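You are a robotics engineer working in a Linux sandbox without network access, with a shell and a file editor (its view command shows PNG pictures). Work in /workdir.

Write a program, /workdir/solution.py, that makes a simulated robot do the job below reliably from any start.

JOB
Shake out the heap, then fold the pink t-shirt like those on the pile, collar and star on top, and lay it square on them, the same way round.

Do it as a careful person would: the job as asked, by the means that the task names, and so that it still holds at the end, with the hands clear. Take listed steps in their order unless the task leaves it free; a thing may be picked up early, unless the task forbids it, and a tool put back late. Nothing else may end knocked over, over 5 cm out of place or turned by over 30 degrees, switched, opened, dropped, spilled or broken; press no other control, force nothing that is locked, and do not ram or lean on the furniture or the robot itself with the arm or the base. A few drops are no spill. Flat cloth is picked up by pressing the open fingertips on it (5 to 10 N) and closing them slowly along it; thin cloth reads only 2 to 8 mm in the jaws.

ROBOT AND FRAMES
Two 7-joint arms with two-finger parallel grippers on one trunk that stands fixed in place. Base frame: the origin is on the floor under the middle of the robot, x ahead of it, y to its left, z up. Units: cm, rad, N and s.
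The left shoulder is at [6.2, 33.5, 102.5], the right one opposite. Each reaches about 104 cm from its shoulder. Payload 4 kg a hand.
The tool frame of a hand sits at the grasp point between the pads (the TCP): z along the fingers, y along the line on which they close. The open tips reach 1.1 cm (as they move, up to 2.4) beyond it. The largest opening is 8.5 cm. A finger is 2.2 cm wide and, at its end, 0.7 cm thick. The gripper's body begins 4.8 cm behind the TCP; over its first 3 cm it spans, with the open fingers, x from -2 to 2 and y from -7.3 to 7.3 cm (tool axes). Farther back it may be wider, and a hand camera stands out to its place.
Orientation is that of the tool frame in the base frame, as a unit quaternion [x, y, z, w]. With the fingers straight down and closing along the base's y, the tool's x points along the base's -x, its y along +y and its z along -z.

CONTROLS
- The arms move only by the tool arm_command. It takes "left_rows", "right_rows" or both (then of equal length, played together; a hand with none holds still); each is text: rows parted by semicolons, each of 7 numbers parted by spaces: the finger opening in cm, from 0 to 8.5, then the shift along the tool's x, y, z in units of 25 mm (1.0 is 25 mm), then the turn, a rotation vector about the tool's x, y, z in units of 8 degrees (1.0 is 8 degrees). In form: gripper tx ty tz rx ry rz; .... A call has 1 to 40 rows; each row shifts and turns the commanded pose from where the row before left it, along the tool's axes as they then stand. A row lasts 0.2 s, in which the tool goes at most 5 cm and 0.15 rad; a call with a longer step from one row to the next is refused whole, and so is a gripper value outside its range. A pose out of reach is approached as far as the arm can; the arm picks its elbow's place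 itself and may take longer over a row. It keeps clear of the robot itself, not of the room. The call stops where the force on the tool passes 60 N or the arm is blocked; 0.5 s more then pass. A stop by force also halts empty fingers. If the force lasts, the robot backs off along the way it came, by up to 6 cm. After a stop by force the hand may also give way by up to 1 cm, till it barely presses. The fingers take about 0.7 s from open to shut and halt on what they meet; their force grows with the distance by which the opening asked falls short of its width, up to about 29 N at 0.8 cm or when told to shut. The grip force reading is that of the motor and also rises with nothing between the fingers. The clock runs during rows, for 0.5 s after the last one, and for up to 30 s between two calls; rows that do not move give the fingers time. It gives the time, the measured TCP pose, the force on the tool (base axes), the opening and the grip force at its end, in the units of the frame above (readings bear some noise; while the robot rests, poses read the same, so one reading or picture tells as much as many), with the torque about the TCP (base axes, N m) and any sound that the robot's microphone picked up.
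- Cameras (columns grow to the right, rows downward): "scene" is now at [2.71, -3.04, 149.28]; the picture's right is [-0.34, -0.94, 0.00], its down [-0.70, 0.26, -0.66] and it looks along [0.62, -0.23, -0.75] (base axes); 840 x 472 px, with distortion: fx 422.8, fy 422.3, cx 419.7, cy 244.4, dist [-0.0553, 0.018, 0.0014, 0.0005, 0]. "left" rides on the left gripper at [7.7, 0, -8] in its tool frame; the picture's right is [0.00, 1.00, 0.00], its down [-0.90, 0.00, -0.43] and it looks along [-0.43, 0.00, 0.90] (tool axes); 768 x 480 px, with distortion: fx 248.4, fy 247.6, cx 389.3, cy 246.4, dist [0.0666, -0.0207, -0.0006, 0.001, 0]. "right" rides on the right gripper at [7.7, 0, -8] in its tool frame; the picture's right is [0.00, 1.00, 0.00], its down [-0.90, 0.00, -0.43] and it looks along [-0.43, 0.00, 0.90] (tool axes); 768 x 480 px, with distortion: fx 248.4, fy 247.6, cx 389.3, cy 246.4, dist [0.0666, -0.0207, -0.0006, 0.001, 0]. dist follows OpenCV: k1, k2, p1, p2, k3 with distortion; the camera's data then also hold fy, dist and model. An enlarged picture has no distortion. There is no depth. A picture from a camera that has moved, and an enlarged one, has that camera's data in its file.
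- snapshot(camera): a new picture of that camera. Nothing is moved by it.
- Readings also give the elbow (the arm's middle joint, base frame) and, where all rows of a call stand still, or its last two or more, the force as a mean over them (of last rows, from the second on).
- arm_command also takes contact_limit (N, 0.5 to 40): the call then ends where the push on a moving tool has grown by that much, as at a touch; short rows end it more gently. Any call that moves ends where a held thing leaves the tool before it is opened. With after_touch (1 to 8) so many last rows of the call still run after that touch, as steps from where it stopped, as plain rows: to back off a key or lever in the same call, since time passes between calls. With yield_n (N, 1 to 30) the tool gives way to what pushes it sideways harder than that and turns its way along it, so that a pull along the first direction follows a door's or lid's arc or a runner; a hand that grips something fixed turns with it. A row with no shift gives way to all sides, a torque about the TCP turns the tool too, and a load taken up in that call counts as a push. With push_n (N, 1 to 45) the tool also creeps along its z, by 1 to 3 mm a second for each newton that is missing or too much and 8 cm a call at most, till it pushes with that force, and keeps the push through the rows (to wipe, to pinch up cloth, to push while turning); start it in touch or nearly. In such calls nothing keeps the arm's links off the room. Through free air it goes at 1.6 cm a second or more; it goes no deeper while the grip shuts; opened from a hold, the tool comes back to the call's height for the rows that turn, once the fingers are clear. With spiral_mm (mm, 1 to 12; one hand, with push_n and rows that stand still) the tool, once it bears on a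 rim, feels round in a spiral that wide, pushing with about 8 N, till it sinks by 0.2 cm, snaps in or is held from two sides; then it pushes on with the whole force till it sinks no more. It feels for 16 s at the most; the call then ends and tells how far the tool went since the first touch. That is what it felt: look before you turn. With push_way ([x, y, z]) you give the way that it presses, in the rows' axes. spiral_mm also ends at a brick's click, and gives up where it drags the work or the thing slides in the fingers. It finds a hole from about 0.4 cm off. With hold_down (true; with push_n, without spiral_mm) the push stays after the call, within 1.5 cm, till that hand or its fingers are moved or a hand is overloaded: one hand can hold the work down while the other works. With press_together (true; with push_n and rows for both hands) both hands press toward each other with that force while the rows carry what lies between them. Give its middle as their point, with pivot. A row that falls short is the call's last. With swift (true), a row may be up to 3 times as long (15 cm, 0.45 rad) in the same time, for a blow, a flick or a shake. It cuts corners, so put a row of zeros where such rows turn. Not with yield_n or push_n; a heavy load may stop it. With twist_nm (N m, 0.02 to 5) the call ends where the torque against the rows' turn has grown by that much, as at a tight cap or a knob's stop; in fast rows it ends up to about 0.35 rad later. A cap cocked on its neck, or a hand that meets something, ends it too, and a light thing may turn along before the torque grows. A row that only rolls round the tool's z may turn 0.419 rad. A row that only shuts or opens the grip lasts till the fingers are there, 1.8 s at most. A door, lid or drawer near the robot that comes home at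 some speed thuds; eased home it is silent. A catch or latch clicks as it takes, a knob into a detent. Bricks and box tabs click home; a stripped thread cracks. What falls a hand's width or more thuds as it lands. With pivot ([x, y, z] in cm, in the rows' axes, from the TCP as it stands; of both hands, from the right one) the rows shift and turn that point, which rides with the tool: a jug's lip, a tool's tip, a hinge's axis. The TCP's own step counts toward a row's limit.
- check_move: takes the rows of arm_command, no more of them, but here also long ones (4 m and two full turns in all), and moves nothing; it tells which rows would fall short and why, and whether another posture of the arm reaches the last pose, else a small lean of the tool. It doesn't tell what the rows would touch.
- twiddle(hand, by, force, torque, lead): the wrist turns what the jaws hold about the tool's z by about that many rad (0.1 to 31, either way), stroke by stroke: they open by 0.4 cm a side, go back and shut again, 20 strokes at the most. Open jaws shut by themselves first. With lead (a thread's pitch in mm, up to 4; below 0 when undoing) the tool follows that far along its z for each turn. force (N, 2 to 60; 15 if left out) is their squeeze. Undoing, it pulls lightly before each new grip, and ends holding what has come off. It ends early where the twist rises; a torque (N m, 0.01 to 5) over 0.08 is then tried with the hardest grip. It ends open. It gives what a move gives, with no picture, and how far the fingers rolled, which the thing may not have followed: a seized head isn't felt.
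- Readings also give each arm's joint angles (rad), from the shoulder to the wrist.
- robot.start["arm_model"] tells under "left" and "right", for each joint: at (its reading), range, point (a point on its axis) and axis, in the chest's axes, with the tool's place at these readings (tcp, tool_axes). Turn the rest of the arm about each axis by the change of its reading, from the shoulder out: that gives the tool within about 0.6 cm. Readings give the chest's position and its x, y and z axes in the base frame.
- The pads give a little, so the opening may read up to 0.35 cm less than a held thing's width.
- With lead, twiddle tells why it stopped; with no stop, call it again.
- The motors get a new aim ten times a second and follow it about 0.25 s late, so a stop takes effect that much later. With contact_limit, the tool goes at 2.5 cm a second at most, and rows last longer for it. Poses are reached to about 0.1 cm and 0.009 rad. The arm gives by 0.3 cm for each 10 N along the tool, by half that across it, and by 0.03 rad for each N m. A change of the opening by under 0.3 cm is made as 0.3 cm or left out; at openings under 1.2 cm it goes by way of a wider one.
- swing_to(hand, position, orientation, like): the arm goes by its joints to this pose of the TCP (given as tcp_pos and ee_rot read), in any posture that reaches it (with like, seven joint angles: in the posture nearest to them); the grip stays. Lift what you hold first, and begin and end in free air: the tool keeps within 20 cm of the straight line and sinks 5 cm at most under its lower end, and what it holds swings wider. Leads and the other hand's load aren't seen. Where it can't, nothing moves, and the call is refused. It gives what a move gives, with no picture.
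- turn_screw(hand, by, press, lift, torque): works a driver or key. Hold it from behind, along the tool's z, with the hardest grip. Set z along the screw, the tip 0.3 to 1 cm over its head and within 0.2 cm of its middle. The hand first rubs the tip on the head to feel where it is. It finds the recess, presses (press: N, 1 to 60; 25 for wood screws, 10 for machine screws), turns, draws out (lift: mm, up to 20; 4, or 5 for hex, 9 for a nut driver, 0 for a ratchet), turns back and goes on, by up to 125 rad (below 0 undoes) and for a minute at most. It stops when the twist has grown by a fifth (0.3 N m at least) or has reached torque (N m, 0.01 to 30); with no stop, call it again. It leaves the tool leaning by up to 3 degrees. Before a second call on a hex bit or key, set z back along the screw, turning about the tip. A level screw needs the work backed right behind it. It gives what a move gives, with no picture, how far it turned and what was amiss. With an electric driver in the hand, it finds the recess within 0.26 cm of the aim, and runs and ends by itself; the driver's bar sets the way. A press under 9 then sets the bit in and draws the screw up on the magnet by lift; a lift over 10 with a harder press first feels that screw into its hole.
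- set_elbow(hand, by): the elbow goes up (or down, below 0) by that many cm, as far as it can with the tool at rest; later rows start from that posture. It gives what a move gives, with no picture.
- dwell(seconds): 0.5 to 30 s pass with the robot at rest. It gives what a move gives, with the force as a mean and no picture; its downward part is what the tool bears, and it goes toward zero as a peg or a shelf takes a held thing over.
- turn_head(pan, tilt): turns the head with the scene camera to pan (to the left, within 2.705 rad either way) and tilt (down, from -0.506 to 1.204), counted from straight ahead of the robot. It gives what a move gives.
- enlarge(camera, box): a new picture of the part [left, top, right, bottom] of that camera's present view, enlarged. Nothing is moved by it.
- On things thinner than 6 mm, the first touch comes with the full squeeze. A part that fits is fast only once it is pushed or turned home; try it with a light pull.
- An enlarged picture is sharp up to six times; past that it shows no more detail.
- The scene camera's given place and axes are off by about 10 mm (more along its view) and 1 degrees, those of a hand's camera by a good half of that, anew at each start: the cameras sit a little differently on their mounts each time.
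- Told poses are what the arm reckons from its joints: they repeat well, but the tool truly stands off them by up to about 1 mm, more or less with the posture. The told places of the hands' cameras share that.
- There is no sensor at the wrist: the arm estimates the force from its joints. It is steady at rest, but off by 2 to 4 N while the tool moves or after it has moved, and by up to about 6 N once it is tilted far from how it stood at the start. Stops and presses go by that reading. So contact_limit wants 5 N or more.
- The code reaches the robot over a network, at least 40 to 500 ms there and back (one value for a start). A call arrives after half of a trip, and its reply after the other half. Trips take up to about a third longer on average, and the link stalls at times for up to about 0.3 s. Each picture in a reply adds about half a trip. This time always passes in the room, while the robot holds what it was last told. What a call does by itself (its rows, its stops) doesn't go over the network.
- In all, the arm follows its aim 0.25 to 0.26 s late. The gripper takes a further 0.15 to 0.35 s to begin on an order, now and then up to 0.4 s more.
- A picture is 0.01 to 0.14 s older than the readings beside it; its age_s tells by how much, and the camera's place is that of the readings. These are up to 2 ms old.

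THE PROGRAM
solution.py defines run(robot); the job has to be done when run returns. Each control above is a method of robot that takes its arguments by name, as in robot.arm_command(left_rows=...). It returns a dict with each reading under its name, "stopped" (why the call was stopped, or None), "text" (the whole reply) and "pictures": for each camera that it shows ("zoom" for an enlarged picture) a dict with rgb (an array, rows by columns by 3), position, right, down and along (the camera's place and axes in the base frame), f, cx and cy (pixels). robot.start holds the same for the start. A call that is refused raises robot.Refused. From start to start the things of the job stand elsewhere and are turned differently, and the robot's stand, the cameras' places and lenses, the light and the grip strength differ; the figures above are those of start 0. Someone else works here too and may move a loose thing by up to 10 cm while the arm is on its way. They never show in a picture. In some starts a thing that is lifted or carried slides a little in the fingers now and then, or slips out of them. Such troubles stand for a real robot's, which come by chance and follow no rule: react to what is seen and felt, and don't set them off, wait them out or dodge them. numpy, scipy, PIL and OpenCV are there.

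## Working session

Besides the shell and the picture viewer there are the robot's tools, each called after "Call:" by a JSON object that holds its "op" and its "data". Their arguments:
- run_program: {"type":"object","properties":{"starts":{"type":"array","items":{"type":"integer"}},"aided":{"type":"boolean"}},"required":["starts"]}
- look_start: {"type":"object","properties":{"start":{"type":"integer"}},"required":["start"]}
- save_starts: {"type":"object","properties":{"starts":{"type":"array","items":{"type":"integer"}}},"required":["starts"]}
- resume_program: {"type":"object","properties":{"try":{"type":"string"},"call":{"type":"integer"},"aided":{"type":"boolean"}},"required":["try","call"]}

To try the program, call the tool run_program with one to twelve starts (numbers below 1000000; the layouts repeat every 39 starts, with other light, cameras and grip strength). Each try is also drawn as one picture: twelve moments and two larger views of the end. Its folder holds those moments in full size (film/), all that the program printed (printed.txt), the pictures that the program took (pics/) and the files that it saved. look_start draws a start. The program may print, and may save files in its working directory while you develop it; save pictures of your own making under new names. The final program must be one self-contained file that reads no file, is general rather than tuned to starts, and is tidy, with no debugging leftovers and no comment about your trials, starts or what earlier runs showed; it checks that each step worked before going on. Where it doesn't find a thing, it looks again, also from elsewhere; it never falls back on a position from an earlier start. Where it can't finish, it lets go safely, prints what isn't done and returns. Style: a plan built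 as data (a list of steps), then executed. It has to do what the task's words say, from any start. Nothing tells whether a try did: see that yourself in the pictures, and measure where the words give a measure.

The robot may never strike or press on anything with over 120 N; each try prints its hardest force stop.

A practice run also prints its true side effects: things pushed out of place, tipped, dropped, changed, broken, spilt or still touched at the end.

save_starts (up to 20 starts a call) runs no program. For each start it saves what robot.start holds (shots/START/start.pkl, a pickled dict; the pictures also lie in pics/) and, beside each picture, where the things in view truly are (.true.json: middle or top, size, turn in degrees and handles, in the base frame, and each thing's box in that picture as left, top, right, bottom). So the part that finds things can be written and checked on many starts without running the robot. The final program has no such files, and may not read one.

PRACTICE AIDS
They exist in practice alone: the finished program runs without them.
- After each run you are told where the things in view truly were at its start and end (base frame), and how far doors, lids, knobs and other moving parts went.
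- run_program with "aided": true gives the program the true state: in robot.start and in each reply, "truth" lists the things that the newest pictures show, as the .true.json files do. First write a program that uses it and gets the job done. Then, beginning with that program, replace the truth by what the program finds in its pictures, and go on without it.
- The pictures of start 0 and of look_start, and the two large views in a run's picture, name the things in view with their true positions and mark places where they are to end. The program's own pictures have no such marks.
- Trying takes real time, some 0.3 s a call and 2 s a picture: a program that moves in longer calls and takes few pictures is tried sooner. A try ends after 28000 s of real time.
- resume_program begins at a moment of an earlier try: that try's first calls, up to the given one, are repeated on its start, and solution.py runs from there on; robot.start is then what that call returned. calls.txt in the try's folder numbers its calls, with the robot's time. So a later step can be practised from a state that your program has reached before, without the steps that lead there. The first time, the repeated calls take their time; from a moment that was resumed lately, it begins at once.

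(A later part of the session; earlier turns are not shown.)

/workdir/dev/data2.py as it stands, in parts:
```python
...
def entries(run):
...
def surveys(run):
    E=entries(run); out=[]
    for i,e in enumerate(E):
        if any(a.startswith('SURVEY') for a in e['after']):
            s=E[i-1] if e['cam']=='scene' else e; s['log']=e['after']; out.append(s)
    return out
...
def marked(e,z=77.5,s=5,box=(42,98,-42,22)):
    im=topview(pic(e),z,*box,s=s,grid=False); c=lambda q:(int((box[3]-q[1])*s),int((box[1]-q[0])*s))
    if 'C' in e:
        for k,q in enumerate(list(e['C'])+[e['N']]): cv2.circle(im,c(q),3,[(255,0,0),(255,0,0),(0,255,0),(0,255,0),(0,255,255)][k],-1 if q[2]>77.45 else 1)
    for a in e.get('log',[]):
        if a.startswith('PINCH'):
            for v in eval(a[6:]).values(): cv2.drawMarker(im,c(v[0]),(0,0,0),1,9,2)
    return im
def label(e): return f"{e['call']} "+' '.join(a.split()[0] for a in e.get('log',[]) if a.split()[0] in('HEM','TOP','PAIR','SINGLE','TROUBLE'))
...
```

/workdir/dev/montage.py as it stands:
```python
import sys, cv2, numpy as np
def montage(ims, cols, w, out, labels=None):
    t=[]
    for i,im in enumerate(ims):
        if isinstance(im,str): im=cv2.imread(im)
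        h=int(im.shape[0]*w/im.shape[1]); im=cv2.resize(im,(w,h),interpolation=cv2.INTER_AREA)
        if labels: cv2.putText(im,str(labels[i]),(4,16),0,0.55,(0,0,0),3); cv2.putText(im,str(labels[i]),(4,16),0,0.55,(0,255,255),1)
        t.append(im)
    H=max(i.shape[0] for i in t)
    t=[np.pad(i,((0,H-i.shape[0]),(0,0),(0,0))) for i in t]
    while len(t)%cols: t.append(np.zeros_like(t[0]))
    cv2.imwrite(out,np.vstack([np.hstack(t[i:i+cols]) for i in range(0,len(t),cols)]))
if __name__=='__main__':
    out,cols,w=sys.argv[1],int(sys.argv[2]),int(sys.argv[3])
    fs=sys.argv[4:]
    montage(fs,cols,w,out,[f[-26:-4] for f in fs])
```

```bash
cd /workdir; cat runs/006_start22/log.txt | cut -c1-400 | head -40; echo; awk '/STEP fold the right/{p=1} p' runs/006_start12/log.txt | cut -c1-330
```

```text
VARIANT two W 25
STEP find the pile 0.0
#1 t=1.3 n=0 real=2 
  T 2 left [[62.2, -23.9, 77.1], [62.0, -29.7, 77.1], [61.8, -33.7, 77.2], [63.1, -15.7, 77.1]] [56.1, -33.3, 77.3] 0.24 84.6 {'corners': [[69.5, -34.9, 77.7], [72.3, -23.0, 80.7], [60.5, -11.3, 77.3], [53.0, -31.4, 77.8]]}
  P 2 snapshot left
#3 t=3.0 n=5 real=3  l:[48.44, 10.46, 107.42] g8.53 F[-0.6, 0.4, -0.2] q[1.491, 1.562] r:[47.01, -33.74, 109.06] g8.53 F[-0.3, 0.1, 1.6] q[2.049, 3.058]
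   MISSED 5.28 {'left': [52.0, 14.0, 109.0], 'right': [52.0, -32.0, 109.0]} time_s: 3.0
left_tcp_pos: [48.44, 10.46, 107.42]
left_ee_rot: [-0.556, 0.831, 0.001, 0.0]
left_contact_force: [-0.6, 0.4, -0.2]
left_ft_torque: [-0.11, -0.12, 0.12]
left_finger_gap: 8.53
left_gripper_force: 0.1
left_joint angles: [0.648, 0.41, 0.258, 1.255, -0.101, 1.491, 1.562]
left_elbow: [19.81, 23.2, 141.01]
right_tcp_pos: [47.01, -33.74, 109.06]
right_ee_rot: [-0.439, 0.898, -0.002, 0.002]
ri
   TWIST 0.66
TROUBLE find the pile an arm stopped on its way, or the cloth slipped
STEP find the pile 3.0
#4 t=4.1 n=0 real=2 
  T 5 left [[62.2, -23.9, 77.1], [62.0, -29.7, 77.1], [61.8, -33.7, 77.2], [63.1, -15.7, 77.1]] [56.1, -33.3, 77.3] 0.24 84.6 {'corners': [[69.5, -34.9, 77.7], [72.3, -23.0, 80.7], [60.5, -11.3, 77.3], [53.0, -31.4, 77.8]]}
  P 5 snapshot left
#6 t=4.9 n=3 real=2  l:[50.18, 12.18, 108.24] g8.53 F[-0.5, -0.1, -0.9] q[1.525, 1.428] r:[47.0, -33.7, 109.04] g8.53 F[-0.4, -0.3, 1.0] q[2.049, 3.063]
   MISSED 5.28 {'left': [52.0, 14.0, 109.0], 'right': [52.0, -32.0, 109.0]} time_s: 4.9
left_tcp_pos: [50.18, 12.18, 108.24]
left_ee_rot: [-0.635, 0.773, -0.001, 0.0]
left_contact_force: [-0.5, -0.1, -0.9]
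left_ft_torque: [-0.06, -0.01, -0.1]
left_finger_gap: 8.53
left_gripper_force: 0.0
left_joint angles: [0.618, 0.429, 0.302, 1.204, -0.124, 1.525, 1.428]
left_elbow: [20.69, 23.19, 140.7]
right_tcp_pos: [47.0, -33.7, 109.04]
right_ee_rot: [-0.442, 0.897, -0.002, 0.002]
r
   TWIST 0.66
TROUBLE find the pile an arm stopped on its way, or the cloth slipped
STEP find the pile 4.9

STEP fold the right side in 112.6
PINCH {'right': ([89.7, -17.0], [0.44, 0.04, -0.9], -2), 'left': ([60.2, -19.9], [0.01, -0.64, -0.77], -89)}
#57 t=117.5 n=15 real=25  l:[60.62, -17.88, 79.88] g0.53 F[1.8, 1.1, 6.0] q[0.62, 0.82] r:[88.57, -17.45, 79.63] g0.23 F[-0.2, -0.8, 1.0] q[0.887, -0.375]
   MISSED 0.76 {'left': [60.1, -18.3, 79.5], 'right': [88.6, -17.1, 79.6]} time_s: 117.5
left_tcp_pos: [60.62, -17.88, 79.88]
left_ee_rot: [0.672, -0.656, 0.248, 0.238]
left_contact_force: [1.8, 1.1, 6.0]
left_ft_torque: [-0.29, -0.1, 0.1]
left_finger_gap: 0.53
left_gripper_force: 16.0
left_joint angles: [0.141, 1.297, -0.977, 1.115, 0.501, 0.62, 0.82]
left_elbow: [46.09, 28.09, 114.4]
right_tcp_pos: [88.57, -17.45, 79.63]
right_ee_rot: [0.974, -0.01, 0.225, -0.02]
right
  T 58 right [[93.5, 6.2, 80.3], [91.2, -18.1, 78.3], [57.5, -19.6, 78.7], [61.8, 9.7, 78.7]] [52.3, 0.7, 77.2] 0.84 80.3 {'corners': [[91.2, -18.1, 78.3], [94.8, 5.8, 79.0], [59.8, 15.6, 77.6], [56.7, -21.7, 78.0]]}
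  P 58 snapshot right
  T 59 left [[93.5, 6.2, 80.3], [91.2, -18.1, 78.3], [57.5, -19.6, 78.7], [61.8, 9.7, 78.7]] [52.3, 0.7, 77.2] 0.84 80.3 {'corners': [[91.2, -18.1, 78.3], [94.8, 5.8, 79.0], [59.8, 15.6, 77.6], [56.8, -21.7, 78.0]]}
  P 59 snapshot left
TURN {'right': np.float64(3.3500000000000014), 'left': np.float64(6.534250676513988)}
#60 t=119.9 n=4 real=28  l:[60.38, -10.04, 83.88] g0.46 F[2.5, 0.6, -0.4] q[0.658, 0.866] r:[88.6, -13.68, 82.23] g0.23 F[0.4, 1.6, -0.8] q[0.859, -0.349]
  T 61 scene [[93.5, 6.2, 80.3], [91.3, -14.1, 80.8], [57.1, -12.0, 80.1], [61.8, 9.7, 78.8]] [52.1, 1.0, 77.2] 0.71 83.4 {'corners': [[91.3, -14.1, 80.8], [94.8, 5.8, 79.0], [59.8, 15.7, 77.6], [52.2, -11.0, 77.5]]}
  P 61 enlarge scene
#62 t=121.2 n=3 real=13  l:[60.4, -4.95, 80.34] g0.46 F[1.1, 0.4, 3.7] q[0.604, 0.939] r:[88.63, -11.25, 80.27] g0.23 F[-0.9, 0.5, 0.2] q[0.81, -0.328]
  T 63 scene [[93.5, 6.2, 80.3], [91.3, -11.5, 78.8], [57.4, -6.6, 79.6], [61.8, 9.7, 78.8]] [52.0, 1.2, 77.2] 0.66 80.6 {'corners': [[91.7, -13.5, 77.4], [94.9, 5.8, 78.9], [59.8, 15.7, 77.6], [52.1, -9.1, 78.6]]}
  P 63 enlarge scene
  T 64 right [[93.5, 6.2, 80.3], [91.3, -11.5, 78.8], [57.4, -6.6, 79.6], [61.8, 9.7, 78.8]] [52.0, 1.2, 77.2] 0.66 80.6 {'corners': [[91.7, -13.5, 77.4], [94.9, 5.8, 78.9], [59.8, 15.7, 77.6], [52.1, -9.2, 78.6]]}
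  P 64 snapshot right
  T 65 left [[93.5, 6.2, 80.3], [91.3, -11.5, 78.8], [57.4, -6.6, 79.6], [61.8, 9.7, 78.8]] [52.0, 1.2, 77.2] 0.66 80.6 {'corners': [[91.7, -13.5, 77.4], [94.9, 5.8, 78.9], [59.8, 15.7, 77.6], [52.1, -9.2, 78.6]]}
  P 65 snapshot left
#66 t=127.5 n=15 real=30  l:[57.61, -3.77, 116.52] g8.51 F[0.1, 3.3, -0.3] q[1.335, -0.384] r:[49.8, -45.22, 111.6] g8.51 F[-0.5, 0.7, -0.3] q[1.196, 0.668]
  T 67 left [[93.7, 6.1, 80.2], [90.9, -8.7, 79.7], [55.9, -5.6, 79.7], [61.8, 9.7, 78.8]] [52.0, 1.3, 77.2] 0.66 80.6 {'corners': [[91.5, -13.8, 77.2], [94.9, 5.8, 78.9], [59.8, 15.7, 77.6], [51.8, -8.9, 78.0]]}
  P 67 snapshot left
  T 68 scene [[93.7, 6.1, 80.2], [90.9, -8.7, 79.7], [55.9, -5.6, 79.7], [61.8, 9.7, 78.8]] [52.0, 1.3, 77.2] 0.66 80.6 {'corners': [[91.5, -13.8, 77.2], [94.9, 5.8, 78.9], [59.8, 15.7, 77.6], [51.8, -8.9, 78.0]]}
  P 68 snapshot scene
SURVEY 980.25 [50.0, -14.25] [95.25, 17.25]
  T 69 scene [[93.7, 6.1, 80.2], [90.9, -8.7, 79.7], [55.9, -5.6, 79.7], [61.8, 9.7, 78.8]] [52.0, 1.3, 77.2] 0.66 80.6 {'corners': [[91.5, -13.8, 77.2], [94.9, 5.8, 78.9], [59.8, 15.7, 77.6], [51.8, -8.9, 78.0]]}
  P 69 enlarge scene
EDGES -1 [4.9, 4.9, 4.8, 6.0, 7.0, 7.7, 8.6, 9.1, 9.6, 10.0] (np.float64(1.9000000000000057), np.float64(45.900000000000006))
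STEP fold the left side in 127.5
PINCH {'left': ([91.1, 6.2], [0.59, -0.05, -0.81], 2), 'right': ([63.9, 14.8], [0.03, 0.64, -0.77], 87)}
#70 t=133.0 n=20 real=24  l:[89.79, 6.74, 79.8] g0.19 F[-0.9, 3.4, 1.9] q[0.656, -0.405] r:[64.08, 13.06, 79.71] g0.49 F[1.1, 0.7, 2.5] q[0.654, 1.009]
  T 71 left [[94.4, 5.1, 79.5], [90.9, -8.7, 79.7], [55.9, -5.6, 79.7], [61.9, 10.4, 78.3]] [52.5, 2.0, 77.2] 0.63 80.6 {'corners': [[91.5, -13.8, 77.2], [95.8, 4.5, 78.1], [61.7, 15.8, 77.4], [51.7, -8.8, 78.0]]}
  P 71 snapshot left
  T 72 right [[94.4, 5.1, 79.5], [90.9, -8.7, 79.7], [55.9, -5.6, 79.7], [61.9, 10.4, 78.3]] [52.6, 2.0, 77.2] 0.63 80.6 {'corners': [[91.5, -13.8, 77.2], [95.8, 4.5, 78.1], [61.7, 15.8, 77.4], [51.7, -8.8, 78.0]]}
  P 72 snapshot right
TURN {'left': np.float64(1.3500000000000014), 'right': np.float64(9.706709425216658)}
#73 t=135.4 n=4 real=22  l:[89.76, 5.48, 81.26] g0.19 F[-1.0, 2.3, -0.3] q[0.614, -0.305] r:[63.77, 1.22, 85.47] g0.49 F[1.8, 0.3, -0.7] q[0.733, 1.086]
  T 74 scene [[94.9, 3.3, 79.8], [90.9, -8.7, 79.7], [55.9, -5.6, 79.7], [61.7, -1.7, 83.9]] [52.6, 1.9, 77.2] 0.44 85.3 {'corners': [[91.5, -13.8, 77.2], [94.9, 3.3, 79.8], [52.9, 2.4, 78.0], [51.7, -8.8, 78.1]]}
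  P 74 enlarge scene
#75 t=136.7 n=3 real=19  l:[89.75, 4.49, 80.35] g0.19 F[-2.8, -0.3, 1.0] q[0.592, -0.239] r:[63.77, -6.09, 80.6] g0.49 F[2.0, 3.1, 7.7] q[0.693, 1.216]
  T 76 scene [[94.8, 2.6, 79.3], [90.9, -8.5, 79.7], [56.3, -6.8, 80.0], [62.0, -9.1, 79.2]] [52.5, 0.3, 78.3] 0.4 80.5 {'corners': [[51.5, -9.2, 78.0], [91.5, -13.8, 77.2], [93.0, 4.7, 78.7], [52.3, 0.5, 77.3]]}
  P 76 enlarge scene
  T 77 left [[94.8, 2.6, 79.3], [90.8, -8.5, 79.7], [56.4, -6.8, 80.0], [62.0, -9.1, 79.2]] [52.5, 0.3, 78.3] 0.4 80.5 {'corners': [[51.5, -9.2, 78.0], [91.5, -13.8, 77.2], [93.0, 4.7, 78.7], [52.3, 0.5, 77.3]]}
  P 77 snapshot left
  T 78 right [[94.8, 2.5, 79.3], [90.8, -8.5, 79.7], [56.4, -6.8, 80.0], [62.0, -9.1, 79.2]] [52.5, 0.3, 78.3] 0.4 80.5 {'corners': [[51.5, -9.2, 78.0], [91.5, -13.8, 77.2], [93.0, 4.7, 78.7], [52.3, 0.5, 77.3]]}
  P 78 snapshot right
#79 t=141.6 n=14 real=59  l:[57.77, -3.56, 116.28] g8.51 F[0.9, 1.2, 0.1] q[1.328, -0.401] r:[49.82, -45.19, 111.5] g8.51 F[-0.3, 0.4, -1.3] q[1.194, 0.621]
  T 80 left [[93.4, 1.9, 78.3], [89.8, -8.7, 79.5], [54.8, -10.1, 79.9], [61.7, -9.8, 81.0]] [50.3, -3.2, 78.2] 0.4 81.4 {'corners': [[90.8, -14.5, 77.2], [93.7, 2.8, 77.7], [50.1, -3.2, 77.2], [50.5, -12.9, 77.9]]}
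  P 80 snapshot left
  T 81 scene [[93.4, 1.9, 78.3], [89.8, -8.7, 79.5], [54.8, -10.1, 79.9], [61.7, -9.8, 81.0]] [50.3, -3.2, 78.2] 0.4 81.4 {'corners': [[90.8, -14.5, 77.2], [93.7, 2.8, 77.7], [50.1, -3.2, 77.2], [50.5, -12.9, 77.9]]}
  P 81 snapshot scene
SURVEY 581.75 [48.5, -15.0] [94.0, 3.25]
  T 82 scene [[93.4, 1.9, 78.3], [89.8, -8.7, 79.5], [54.8, -10.1, 79.9], [61.7, -9.8, 81.0]] [50.3, -3.2, 78.2] 0.4 81.4 {'corners': [[90.8, -14.5, 77.2], [93.7, 2.8, 77.7], [50.1, -3.2, 77.2], [50.5, -12.9, 77.9]]}
  P 82 enlarge scene
EDGES 1 [1.2, 2.2, 2.5, 3.3, 3.9, 4.4, 5.0, 5.7, 6.5, 7.6] (np.float64(0.0), np.float64(44.0))
STEP fold the hem to the collar 141.6
PINCH {'left': ([89.2, 0.8], [0.56, -0.09, -0.83], 3), 'right': ([89.0, -12.9], [0.44, 0.09, -0.89], -4)}
#83 t=146.6 n=15 real=28  l:[88.09, 1.62, 79.88] g0.19 F[-1.7, 3.0, 3.6] q[0.712, -0.468] r:[88.09, -13.4, 79.65] g0.19 F[0.6, -0.1, 2.6] q[0.894, -0.443]
   MISSED 0.71 {'left': [87.8, 1.0, 79.6], 'right': [88.0, -13.1, 79.6]} time_s: 146.6
left_tcp_pos: [88.09, 1.62, 79.88]
left_ee_rot: [0.955, 0.009, 0.294, 0.05]
left_contact_force: [-1.7, 3.0, 3.6]
left_ft_torque: [-0.19, -0.03, -0.21]
left_finger_gap: 0.19
left_gripper_force: 32.2
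left_joint angles: [0.459, 1.295, 0.194, 0.555, -0.023, 0.712, -0.468]
left_elbow: [42.61, 15.51, 113.81]
right_tcp_pos: [88.09, -13.4, 79.65]
right_ee_rot: [0.973, -0.017, 0.224, -0.048]

  T 84 left [[92.9, 2.1, 78.1], [89.7, -10.0, 79.7], [54.8, -10.2, 79.9], [61.8, -9.8, 81.1]] [50.4, -3.3, 78.2] 0.39 81.5 {'corners': [[50.5, -12.9, 77.9], [90.7, -13.3, 77.7], [92.8, 2.7, 77.2], [50.1, -3.2, 77.2]]}
  P 84 snapshot left
  T 85 right [[92.9, 2.1, 78.1], [89.6, -10.0, 79.7], [54.8, -10.1, 79.9], [61.8, -9.8, 81.1]] [50.4, -3.3, 78.2] 0.39 81.5 {'corners': [[50.5, -12.9, 77.9], [90.7, -13.3, 77.7], [92.8, 2.7, 77.2], [50.1, -3.2, 77.2]]}
  P 85 snapshot right
#86 t=151.3 n=15 real=40  l:[69.61, 1.85, 92.97] g0.19 F[0.8, 1.8, 0.2] q[0.668, 1.3] r:[69.27, -15.21, 92.86] g0.19 F[2.0, 1.0, 0.1] q[0.841, 1.075]
  T 87 scene [[71.0, -3.4, 90.5], [68.1, -11.7, 88.1], [54.8, -10.1, 79.8], [61.7, -9.9, 81.0]] [50.3, -3.2, 78.2] 0.24 91.9 {'corners': [[72.4, -16.5, 81.5], [76.1, -0.5, 80.1], [50.1, -3.2, 77.2], [50.5, -12.9, 77.9]]}
  P 87 enlarge scene
#88 t=154.7 n=13 real=26  l:[51.06, 0.8, 80.67] g0.19 F[0.5, 0.7, -0.9] q[0.625, 2.211] r:[50.73, -15.63, 80.67] g0.19 F[1.9, 0.5, 0.1] q[0.956, 2.059]
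  T 89 scene [[51.2, -2.1, 77.4], [55.1, -13.6, 77.2], [53.7, -10.4, 78.9], [60.4, -9.9, 80.3]] [49.8, -3.1, 78.1] 0.22 83.9 {'corners': [[67.6, -14.8, 78.2], [69.1, -0.3, 79.5], [50.4, -0.4, 78.1], [49.9, -14.7, 78.8]]}
  P 89 enlarge scene
  T 90 left [[51.2, -2.1, 77.4], [55.1, -13.6, 77.2], [53.7, -10.4, 78.9], [60.4, -9.9, 80.3]] [49.8, -3.1, 78.1] 0.22 83.9 {'corners': [[67.6, -14.8, 78.2], [69.1, -0.3, 79.5], [50.4, -0.4, 78.1], [49.9, -14.7, 78.8]]}
  P 90 snapshot left
  T 91 right [[51.2, -2.1, 77.4], [55.1, -13.6, 77.2], [53.7, -10.4, 78.9], [60.4, -9.9, 80.3]] [49.8, -3.1, 78.1] 0.22 83.9 {'corners': [[67.6, -14.8, 78.2], [69.1, -0.3, 79.5], [50.4, -0.4, 78.1], [49.9, -14.7, 78.8]]}
  P 91 snapshot right
#92 t=161.2 n=18 real=15  l:[57.6, -3.68, 116.53] g8.51 F[0.2, 1.0, -0.7] q[1.367, -0.175] r:[49.8, -45.26, 111.49] g8.51 F[0.1, 1.0, 0.4] q[1.192, 0.569]
  T 93 left [[51.1, -2.0, 77.2], [55.0, -14.3, 77.2], [53.9, -10.3, 79.3], [60.5, -9.8, 80.5]] [49.8, -3.1, 78.1] 0.24 83.7 {'corners': [[67.4, -15.4, 79.5], [69.7, -0.3, 78.5], [50.7, 0.2, 78.4], [52.0, -16.0, 77.5]]}
  P 93 snapshot left
  T 94 scene [[51.1, -2.0, 77.2], [55.0, -14.3, 77.2], [53.9, -10.3, 79.3], [60.5, -9.8, 80.5]] [49.8, -3.1, 78.1] 0.24 83.7 {'corners': [[67.4, -15.4, 79.5], [69.7, -0.3, 78.5], [50.7, 0.2, 78.4], [52.0, -16.0, 77.5]]}
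  P 94 snapshot scene
SURVEY 356.5 [48.25, -17.5] [70.0, 1.75]
  T 95 scene [[51.1, -2.0, 77.2], [55.0, -14.3, 77.2], [53.9, -10.3, 79.3], [60.5, -9.8, 80.5]] [49.8, -3.1, 78.1] 0.24 83.7 {'corners': [[67.4, -15.4, 79.5], [69.7, -0.3, 78.5], [50.7, 0.2, 78.4], [52.0, -16.0, 77.5]]}
  P 95 enlarge scene
BUNDLE [59.4, -7.49] -0.78 20.6 18.5
STEP lay it on the pile 161.2
#96 t=163.8 n=3 real=2  l:[63.21, 28.78, 108.28] g8.51 F[-0.2, 1.1, -0.5] q[1.299, 0.23] r:[49.76, -45.28, 111.57] g8.51 F[0.4, -0.4, 0.7] q[1.196, 0.571]
  T 97 left [[51.1, -2.0, 77.2], [55.0, -14.3, 77.2], [53.9, -10.3, 79.3], [60.5, -9.8, 80.5]] [49.8, -3.1, 78.1] 0.24 83.7 {'corners': [[67.4, -15.4, 79.5], [69.7, -0.3, 78.5], [50.7, 0.2, 78.4], [52.0, -16.0, 77.5]]}
  P 97 snapshot left
pile [66.52, 28.64] 8.01 21.6 18.3 80.67 star [-2.69, 0.13] 38.31
STACK 4.52 18.2
#98 t=166.0 n=5 real=4  l:[52.14, 2.19, 101.95] g3.61 F[0.4, 1.3, -0.2] q[1.054, 1.389] r:[51.89, -16.71, 101.81] g3.65 F[-0.2, 0.8, -0.7] q[1.107, 1.108]
PINCH {'left': ([52.1, -0.4], [-0.0, -0.21, -0.98], -166), 'right': ([51.9, -14.3], [0.0, 0.21, -0.98], 165)}
#99 t=169.6 n=14 real=16  l:[52.25, 0.56, 79.82] g0.23 F[-0.3, 1.8, 2.6] q[0.721, 2.182] r:[51.86, -15.14, 79.5] g0.19 F[-0.7, -1.0, 0.0] q[0.922, 1.82]
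  T 100 left [[50.8, -2.3, 77.2], [55.3, -14.1, 77.2], [53.9, -10.3, 79.3], [60.5, -9.8, 80.5]] [49.8, -3.1, 78.2] 0.24 83.5 {'corners': [[67.8, -14.8, 78.9], [69.7, -0.2, 78.4], [50.7, -0.3, 77.1], [49.9, -13.1, 77.8]]}
  P 100 snapshot left
  T 101 right [[50.8, -2.3, 77.2], [55.3, -14.1, 77.2], [53.9, -10.3, 79.3], [60.5, -9.8, 80.5]] [49.8, -3.1, 78.2] 0.24 83.5 {'corners': [[67.8, -14.8, 78.9], [69.7, -0.2, 78.4], [50.7, -0.3, 77.1], [49.9, -13.1, 77.8]]}
  P 101 snapshot right
  T 102 scene [[50.8, -2.3, 77.2], [55.3, -14.1, 77.2], [53.9, -10.3, 79.3], [60.5, -9.8, 80.5]] [49.8, -3.1, 78.2] 0.24 83.5 {'corners': [[67.8, -14.8, 78.9], [69.7, -0.2, 78.4], [50.7, -0.3, 77.1], [49.9, -13.1, 77.8]]}
  P 102 enlarge scene
#103 t=174.2 n=18 real=35  l:[67.7, 1.36, 103.44] g0.23 F[1.0, 2.1, -0.3] q[0.913, 1.285] r:[67.51, -16.29, 103.31] g0.15 F[0.9, 0.5, -1.2] q[0.988, 1.035]
  T 104 scene [[67.1, -3.5, 102.3], [66.9, -14.1, 98.8], [54.0, -10.3, 79.4], [60.1, -9.6, 81.0]] [49.7, -3.1, 78.2] 0.2 102.8 {'corners': [[68.2, -16.5, 99.2], [70.6, -0.3, 90.4], [49.7, -3.1, 78.2], [49.9, -13.1, 77.8]]}
  P 104 enlarge scene
#105 t=176.7 n=9 real=17  l:[50.14, 35.23, 103.6] g0.23 F[1.3, 2.1, 1.3] q[1.152, 1.911] r:[52.6, 17.81, 103.2] g0.15 F[1.1, 0.4, -0.5] q[0.616, 0.604]
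  T 106 scene [[50.3, 30.4, 102.3], [51.5, 20.0, 98.9], [49.8, 11.9, 79.6], [46.6, 20.7, 75.2]] [48.7, 14.9, 68.6] 0.19 102.9 {'corners': [[49.2, 7.3, 76.3], [60.2, 17.1, 81.6], [50.7, 35.2, 100.1], [44.7, 30.7, 92.3]]}
  P 106 enlarge scene
#107 t=179.0 n=8 real=17  l:[62.73, 36.8, 95.87] g0.23 F[0.2, 2.6, -0.9] q[0.822, 1.189] r:[65.06, 19.73, 95.39] g0.15 F[0.3, 0.5, -1.0] q[0.525, -0.019]
  T 108 scene [[65.8, 32.9, 94.9], [63.2, 22.8, 91.4], [45.4, 18.2, 63.7], [45.6, 35.7, 68.6]] [47.8, 29.3, 58.2] 0.26 95.0 {'corners': [[45.4, 17.0, 64.6], [65.6, 21.0, 94.2], [65.3, 34.9, 94.7], [49.0, 40.2, 67.8]]}
  P 108 enlarge scene
#109 t=180.8 n=5 real=17  l:[71.46, 37.81, 84.74] g0.23 F[-1.2, 1.7, 0.3] q[0.421, 0.963] r:[73.7, 21.15, 84.26] g0.15 F[0.4, 1.6, -0.4] q[0.38, -0.538]
  T 110 scene [[75.6, 35.5, 83.9], [70.6, 24.4, 81.7], [44.3, 19.4, 67.2], [45.9, 35.5, 71.5]] [47.2, 29.2, 61.0] 0.37 85.6 {'corners': [[44.7, 17.1, 67.5], [75.1, 22.6, 82.6], [74.5, 37.1, 83.4], [48.3, 40.3, 69.6]]}
  P 110 enlarge scene
  T 111 left [[75.6, 35.4, 83.9], [70.6, 24.4, 81.7], [44.3, 19.2, 67.3], [45.9, 35.5, 71.5]] [47.4, 29.2, 61.0] 0.37 85.6 {'corners': [[44.7, 17.0, 67.5], [75.1, 22.6, 82.6], [74.6, 37.1, 83.4], [48.3, 40.3, 69.6]]}
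  P 111 snapshot left
  T 112 right [[75.6, 35.4, 83.9], [70.6, 24.4, 81.7], [44.4, 19.1, 67.2], [46.0, 35.5, 71.5]] [47.4, 29.2, 61.0] 0.37 85.6 {'corners': [[44.9, 16.9, 67.5], [75.1, 22.5, 82.6], [74.6, 37.1, 83.4], [48.3, 40.3, 69.6]]}
  P 112 snapshot right
#113 t=186.5 n=17 real=21  l:[63.24, 28.91, 108.2] g8.51 F[0.4, 1.0, -0.7] q[1.227, -0.044] r:[49.6, -45.29, 111.63] g8.47 F[-0.3, 1.8, -1.0] q[1.21, 0.77]
  T 114 left [[73.6, 34.4, 84.1], [70.1, 24.3, 81.9], [44.8, 19.3, 66.4], [46.2, 35.6, 69.8]] [48.7, 29.0, 60.0] 0.38 85.5 {'corners': [[45.2, 17.0, 66.7], [74.4, 20.9, 81.7], [73.1, 37.5, 83.5], [49.1, 40.7, 69.0]]}
  P 114 snapshot left
  T 115 scene [[73.6, 34.4, 84.1], [70.1, 24.3, 81.9], [44.8, 19.3, 66.4], [46.2, 35.6, 69.8]] [48.7, 29.0, 60.0] 0.38 85.5 {'corners': [[45.2, 17.0, 66.7], [74.4, 20.9, 81.7], [73.1, 37.5, 83.5], [49.1, 40.7, 69.0]]}
  P 115 enlarge scene
NO STAR ON PILE
STEP take the hands away 186.5
#116 t=188.1 n=2 real=2  l:[49.6, 35.39, 111.58] g8.51 F[1.4, 1.4, -0.4] q[1.141, 0.572] r:[49.63, -45.25, 111.6] g8.47 F[0.2, 1.3, -1.3] q[1.21, 0.766]
```

```bash
cd /workdir; cat > dev/foldview.py <<'EOF'
import sys; sys.path.insert(0,'/workdir/dev')
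from data2 import *
def fold_entries(run,first='fold the right'):
    E=entries(run); i=next(k for k,e in enumerate(E) if e['step'].startswith(first)); return E[i-2:]
if __name__=='__main__':
    run=sys.argv[1]; E=fold_entries(run)
    Z=[e for e in E if e['kind']=='enlarge']
    montage([e['file'] for e in Z],4,480,'/workdir/view/a.png',[f"{e['call']} {e['step'][:14]}" for e in Z])
    S=[e for e in surveys(run) if e['call']>=E[0]['call']-1]
    montage([marked(e,s=8,box=(42,98,-34,22)) for e in S],4,450,'/workdir/view/b.png',[label(e) for e in S])
EOF
python dev/foldview.py runs/006_start12
```

```text
(no output)
```

View /workdir/view/a.png

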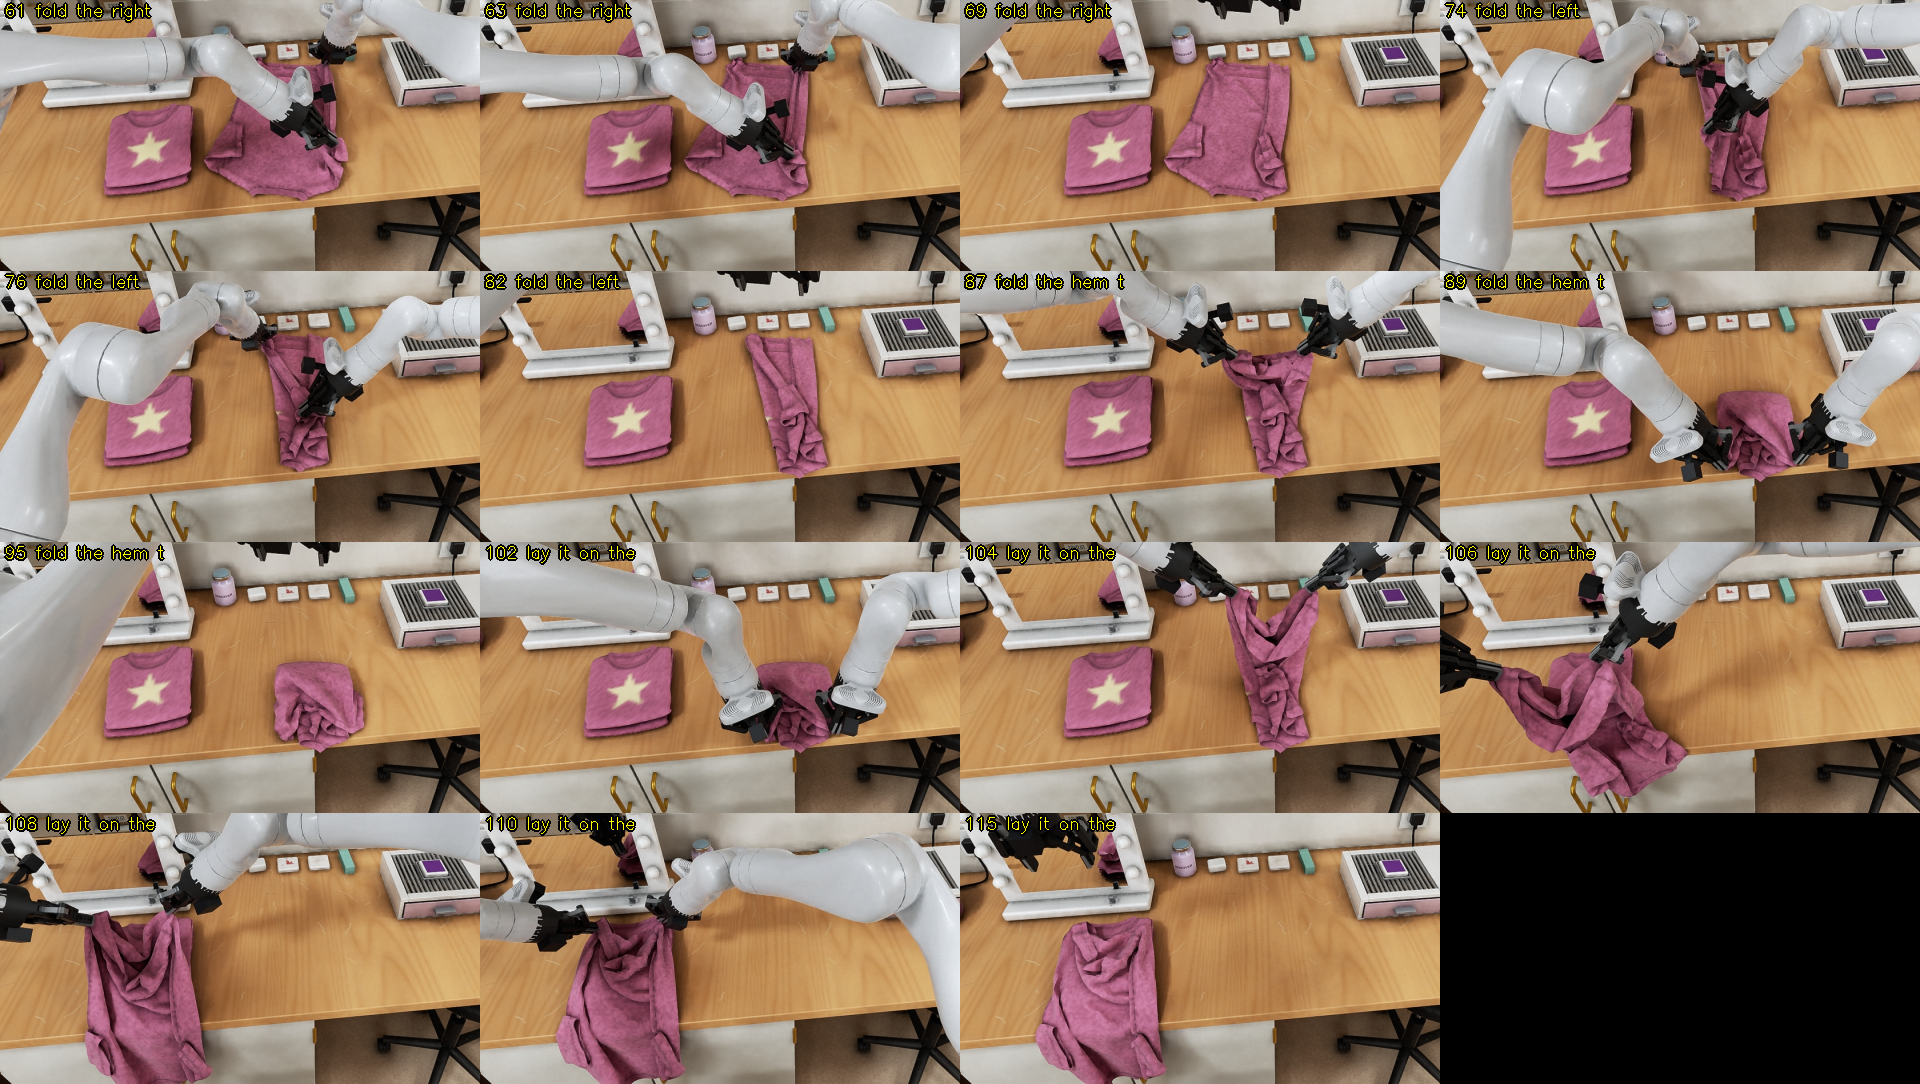

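View /workdir/view/b.png

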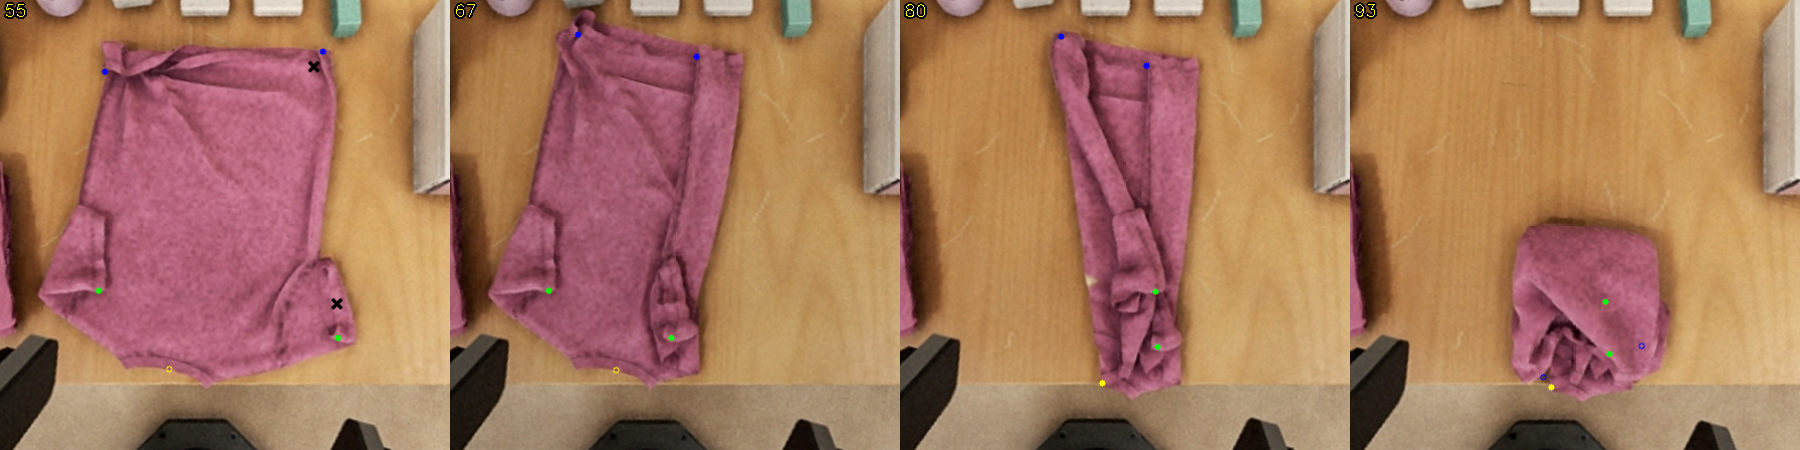

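```bash
cd /workdir; python dev/foldview.py runs/006_start18; awk '/STEP fold the right/{p=1} p' runs/006_start18/log.txt | grep -E '^(STEP|PINCH|TURN|EDGES|BUNDLE|STACK|TROUBLE|#)' | cut -c1-260; grep FLAT runs/006_start18/log.txt | tail -1
```

```text
STEP fold the right side in 147.4
PINCH {'right': ([88.8, -16.4], [0.44, 0.05, -0.9], -1), 'left': ([59.8, -22.7], [0.02, -0.64, -0.77], -88)}
#67 t=153.9 n=15 real=18  l:[60.0, -20.34, 79.65] g0.41 F[0.3, -3.1, 7.0] q[0.586, 1.08] r:[87.8, -17.17, 79.78] g0.37 F[0.2, -1.5, 4.1] q[0.831, -0.255]
TURN {'right': np.float64(3.5), 'left': np.float64(9.79277096214779)}
#70 t=157.3 n=4 real=18  l:[59.7, -8.56, 85.48] g0.41 F[1.2, -2.0, -1.7] q[0.609, 1.171] r:[87.61, -13.17, 82.22] g0.37 F[0.1, 0.3, 0.8] q[0.805, -0.22]
#72 t=159.3 n=3 real=12  l:[59.67, -0.96, 80.23] g0.41 F[2.0, -3.1, 0.8] q[0.531, 1.312] r:[87.53, -10.52, 80.18] g0.37 F[-1.0, -0.1, 2.0] q[0.752, -0.206]
#76 t=166.7 n=15 real=26  l:[57.72, -3.49, 116.24] g8.51 F[0.7, -3.3, 0.4] q[1.365, -0.229] r:[49.75, -45.33, 111.68] g8.51 F[-0.5, 0.2, 1.2] q[1.215, 0.803]
EDGES -1 [5.7, 6.0, 6.0, 6.0, 6.2, 6.7, 7.5, 8.3, 8.8, 9.5] (np.float64(0.29999999999999716), np.float64(44.3))
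STEP fold the left side in 166.7
PINCH {'left': ([88.5, 9.1], [0.47, -0.05, -0.88], 2), 'right': ([59.2, 15.4], [0.02, 0.64, -0.77], 88)}
#80 t=172.9 n=16 real=23  l:[87.46, 10.32, 79.79] g0.15 F[1.6, 0.4, 4.0] q[0.852, -0.171] r:[59.45, 13.4, 79.82] g0.44 F[1.6, 2.2, 6.6] q[0.511, 1.258]
TURN {'left': np.float64(3.5999999999999996), 'right': np.float64(9.89209212449011)}
#83 t=176.3 n=4 real=22  l:[87.31, 6.04, 82.36] g0.15 F[0.5, -1.2, -1.6] q[0.787, -0.113] r:[59.23, 1.29, 85.65] g0.44 F[3.4, 2.2, 0.4] q[0.621, 1.356]
#85 t=178.3 n=3 real=15  l:[87.27, 3.3, 80.24] g0.15 F[-1.6, -3.3, 0.5] q[0.754, -0.089] r:[59.23, -6.25, 80.54] g0.44 F[3.7, 4.1, 6.0] q[0.576, 1.531]
#89 t=184.6 n=14 real=34  l:[57.65, -3.58, 116.23] g8.51 F[1.3, 0.0, 0.9] q[1.344, -0.244] r:[49.72, -45.44, 111.56] g8.51 F[1.7, 0.5, 0.1] q[1.21, 0.761]
EDGES 1 [5.9, 5.9, 6.1, 6.4, 7.0, 7.7, 8.3, 8.8, 9.3, 10.1] (np.float64(-0.7000000000000028), np.float64(43.3))
STEP fold the hem to the collar 184.6
PINCH {'left': ([87.5, 4.1], [0.47, -0.09, -0.88], 3), 'right': ([87.5, -9.7], [0.44, 0.09, -0.89], -3)}
#93 t=191.3 n=15 real=18  l:[86.47, 5.36, 79.9] g0.0 F[1.3, 0.7, 3.4] q[0.857, -0.229] r:[86.59, -10.56, 79.9] g0.04 F[-0.5, -0.1, 5.4] q[0.826, -0.396]
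TROUBLE fold the hem to the collar a hand has no cloth in it
#96 t=197.4 n=12 real=16  l:[57.81, -3.51, 116.26] g8.51 F[0.3, -1.5, 0.0] q[1.363, -0.237] r:[49.65, -45.43, 111.66] g8.51 F[1.7, -0.4, 0.7] q[1.21, 0.773]
STEP spread the shirt face down 197.4
FLAT? 2.62 [74.8, -10.89] -91.79 top 28.65 sleeves -27.12 15.66 covered -22.98 star False
```

View /workdir/view/a.png

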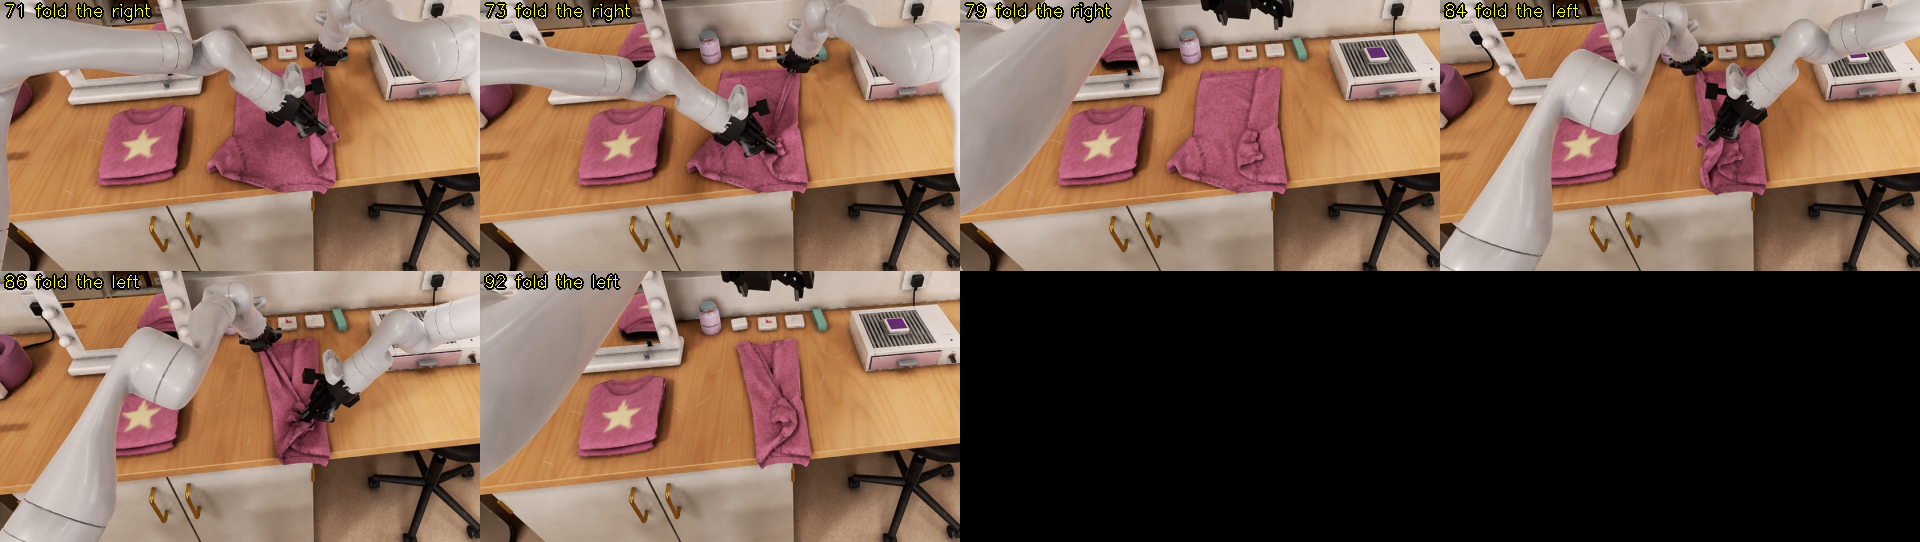

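View /workdir/view/b.png

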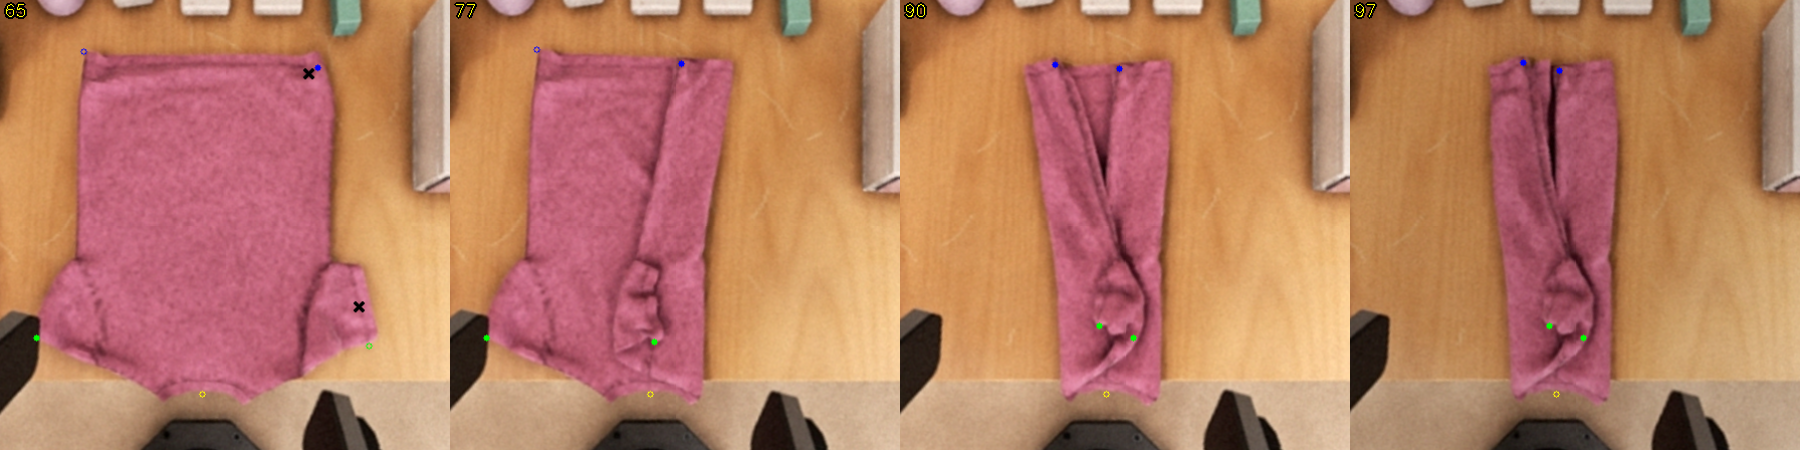

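```bash
cd /workdir; python dev/foldview.py runs/006_start14; awk '/STEP fold the right/{p=1} p' runs/006_start14/log.txt | grep -E '^(STEP|PINCH|TURN|EDGES|BUNDLE|STACK|TROUBLE|#)' | cut -c1-220; grep FLAT runs/006_start14/log.txt | tail -1
```

```text
STEP fold the right side in 119.5
PINCH {'right': ([87.9, -16.6], [0.41, 0.02, -0.91], -5), 'left': ([59.8, -21.0], [-0.02, -0.64, -0.77], -92)}
#57 t=124.8 n=15 real=34  l:[59.83, -19.22, 79.84] g0.53 F[1.1, 0.2, 4.5] q[0.665, 0.885] r:[86.66, -17.19, 79.83] g0.21 F[0.7, -3.9, 5.8] q[0.895, -0.349]
TURN {'right': np.float64(3.199999999999992), 'left': np.float64(9.459369497361813)}
#60 t=127.6 n=4 real=41  l:[60.35, -7.62, 85.32] g0.44 F[-0.1, 1.6, -2.5] q[0.731, 0.96] r:[86.77, -13.39, 82.01] g0.21 F[0.5, -0.1, 0.0] q[0.848, -0.321]
#62 t=129.2 n=3 real=18  l:[60.77, -0.49, 80.41] g0.44 F[0.9, -1.1, 4.0] q[0.695, 1.059] r:[86.99, -11.06, 80.26] g0.21 F[-1.5, -2.0, 1.2] q[0.808, -0.29]
#66 t=135.9 n=15 real=40  l:[57.57, -3.68, 116.27] g8.51 F[0.8, -1.0, -1.3] q[1.342, -0.372] r:[49.65, -45.27, 111.54] g8.51 F[-1.1, -3.3, -0.3] q[1.213, 0.794]
EDGES -1 [4.1, 4.4, 4.9, 5.3, 5.9, 6.6, 7.3, 7.8, 8.6, 9.5] (np.float64(1.0), np.float64(45.0))
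STEP fold the left side in 135.9
PINCH {'left': ([90.4, 9.2], [0.53, -0.08, -0.85], -2), 'right': ([61.2, 15.7], [0.06, 0.64, -0.77], 84)}
#70 t=141.7 n=16 real=32  l:[88.9, 9.88, 79.74] g0.16 F[1.5, 1.9, 4.8] q[0.717, -0.218] r:[61.12, 13.9, 79.9] g0.44 F[4.6, -1.2, 5.9] q[0.483, 1.162]
TURN {'left': np.float64(4.100000000000005), 'right': np.float64(8.702278555862861)}
#73 t=144.6 n=4 real=49  l:[88.45, 5.07, 82.63] g0.16 F[1.5, -0.2, -1.6] q[0.717, -0.192] r:[60.19, 3.31, 84.93] g0.44 F[2.5, -0.8, -2.5] q[0.546, 1.246]
#75 t=146.2 n=3 real=37  l:[88.22, 2.1, 80.15] g0.16 F[1.3, 0.4, -0.6] q[0.611, -0.162] r:[59.76, -3.13, 80.8] g0.44 F[2.2, 3.2, 12.8] q[0.49, 1.372]
#79 t=151.7 n=14 real=45  l:[57.47, -3.66, 116.34] g8.51 F[1.3, -0.9, 0.5] q[1.339, -0.374] r:[49.64, -45.19, 111.53] g8.51 F[-0.5, -1.8, 0.1] q[1.204, 0.75]
EDGES 1 [2.0, 2.7, 3.7, 5.0, 6.0, 7.1, 7.8, 8.8, 9.6, 10.6] (np.float64(0.29999999999999716), np.float64(44.3))
STEP fold the hem to the collar 151.7
STEP lay it on the pile 151.7
#83 t=154.9 n=4 real=3  l:[63.2, 32.39, 108.04] g8.51 F[1.1, 0.9, 0.5] q[1.25, 0.112] r:[49.52, -45.38, 111.54] g8.51 F[-0.7, -0.4, 0.2] q[1.206, 0.757]
STACK 4.87 39.1
#85 t=159.0 n=9 real=4  l:[52.08, 0.38, 101.61] g3.63 F[0.9, 1.1, -2.5] q[1.04, 1.361] r:[51.39, -11.12, 101.68] g3.63 F[0.3, 0.4, 0.1] q[1.035, 1.271]
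PINCH {'left': ([52.1, -2.0], [-0.01, -0.14, -0.99], -169), 'right': ([51.7, -8.8], [0.01, 0.14, -0.99], 162)}
#86 t=163.9 n=18 real=21  l:[52.36, -0.22, 79.74] g0.21 F[1.0, 18.6, 6.5] q[0.775, 2.262] r:[51.54, -10.54, 79.66] g0.39 F[-3.4, -22.4, 8.4] q[0.757, 1.899]
#90 t=170.3 n=20 real=39  l:[67.6, -1.19, 123.83] g0.21 F[0.7, 0.7, -2.0] q[1.379, 0.946] r:[67.17, -11.6, 124.03] g0.37 F[2.5, 0.4, -0.8] q[1.431, 0.908]
#92 t=173.2 n=9 real=19  l:[76.44, 37.94, 123.91] g0.21 F[0.9, 0.4, -1.6] q[1.421, 1.122] r:[77.2, 27.41, 122.99] g0.37 F[1.0, -2.0, -3.2] q[0.396, 0.529]
#94 t=177.0 n=10 real=26  l:[55.38, 36.68, 98.97] g0.21 F[3.6, 0.8, -1.3] q[1.166, 2.086] r:[56.3, 26.16, 98.71] g0.37 F[2.3, 1.7, 0.2] q[0.571, 0.806]
#96 t=180.6 n=13 real=29  l:[72.01, 37.44, 84.78] g0.21 F[0.2, -1.5, 1.8] q[0.571, 0.998] r:[72.76, 27.71, 84.6] g0.23 F[1.1, -1.5, 1.1] q[0.487, -0.656]
#100 t=186.6 n=18 real=33  l:[63.31, 32.25, 107.91] g8.51 F[0.4, 1.4, 0.3] q[1.232, 0.07] r:[49.49, -45.17, 111.58] g8.51 F[0.4, -0.5, -1.2] q[1.225, 0.848]
STEP take the hands away 186.6
#103 t=188.6 n=2 real=2  l:[49.42, 35.28, 111.52] g8.51 F[1.5, 0.2, -0.1] q[1.15, 0.585] r:[49.52, -45.16, 111.58] g8.51 F[1.4, -1.7, 0.0] q[1.227, 0.845]
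FLAT? 0.59 [91.38, -4.33] -3.77 top 1.78 sleeves -20.95 20.07 covered 2.65 star False
```

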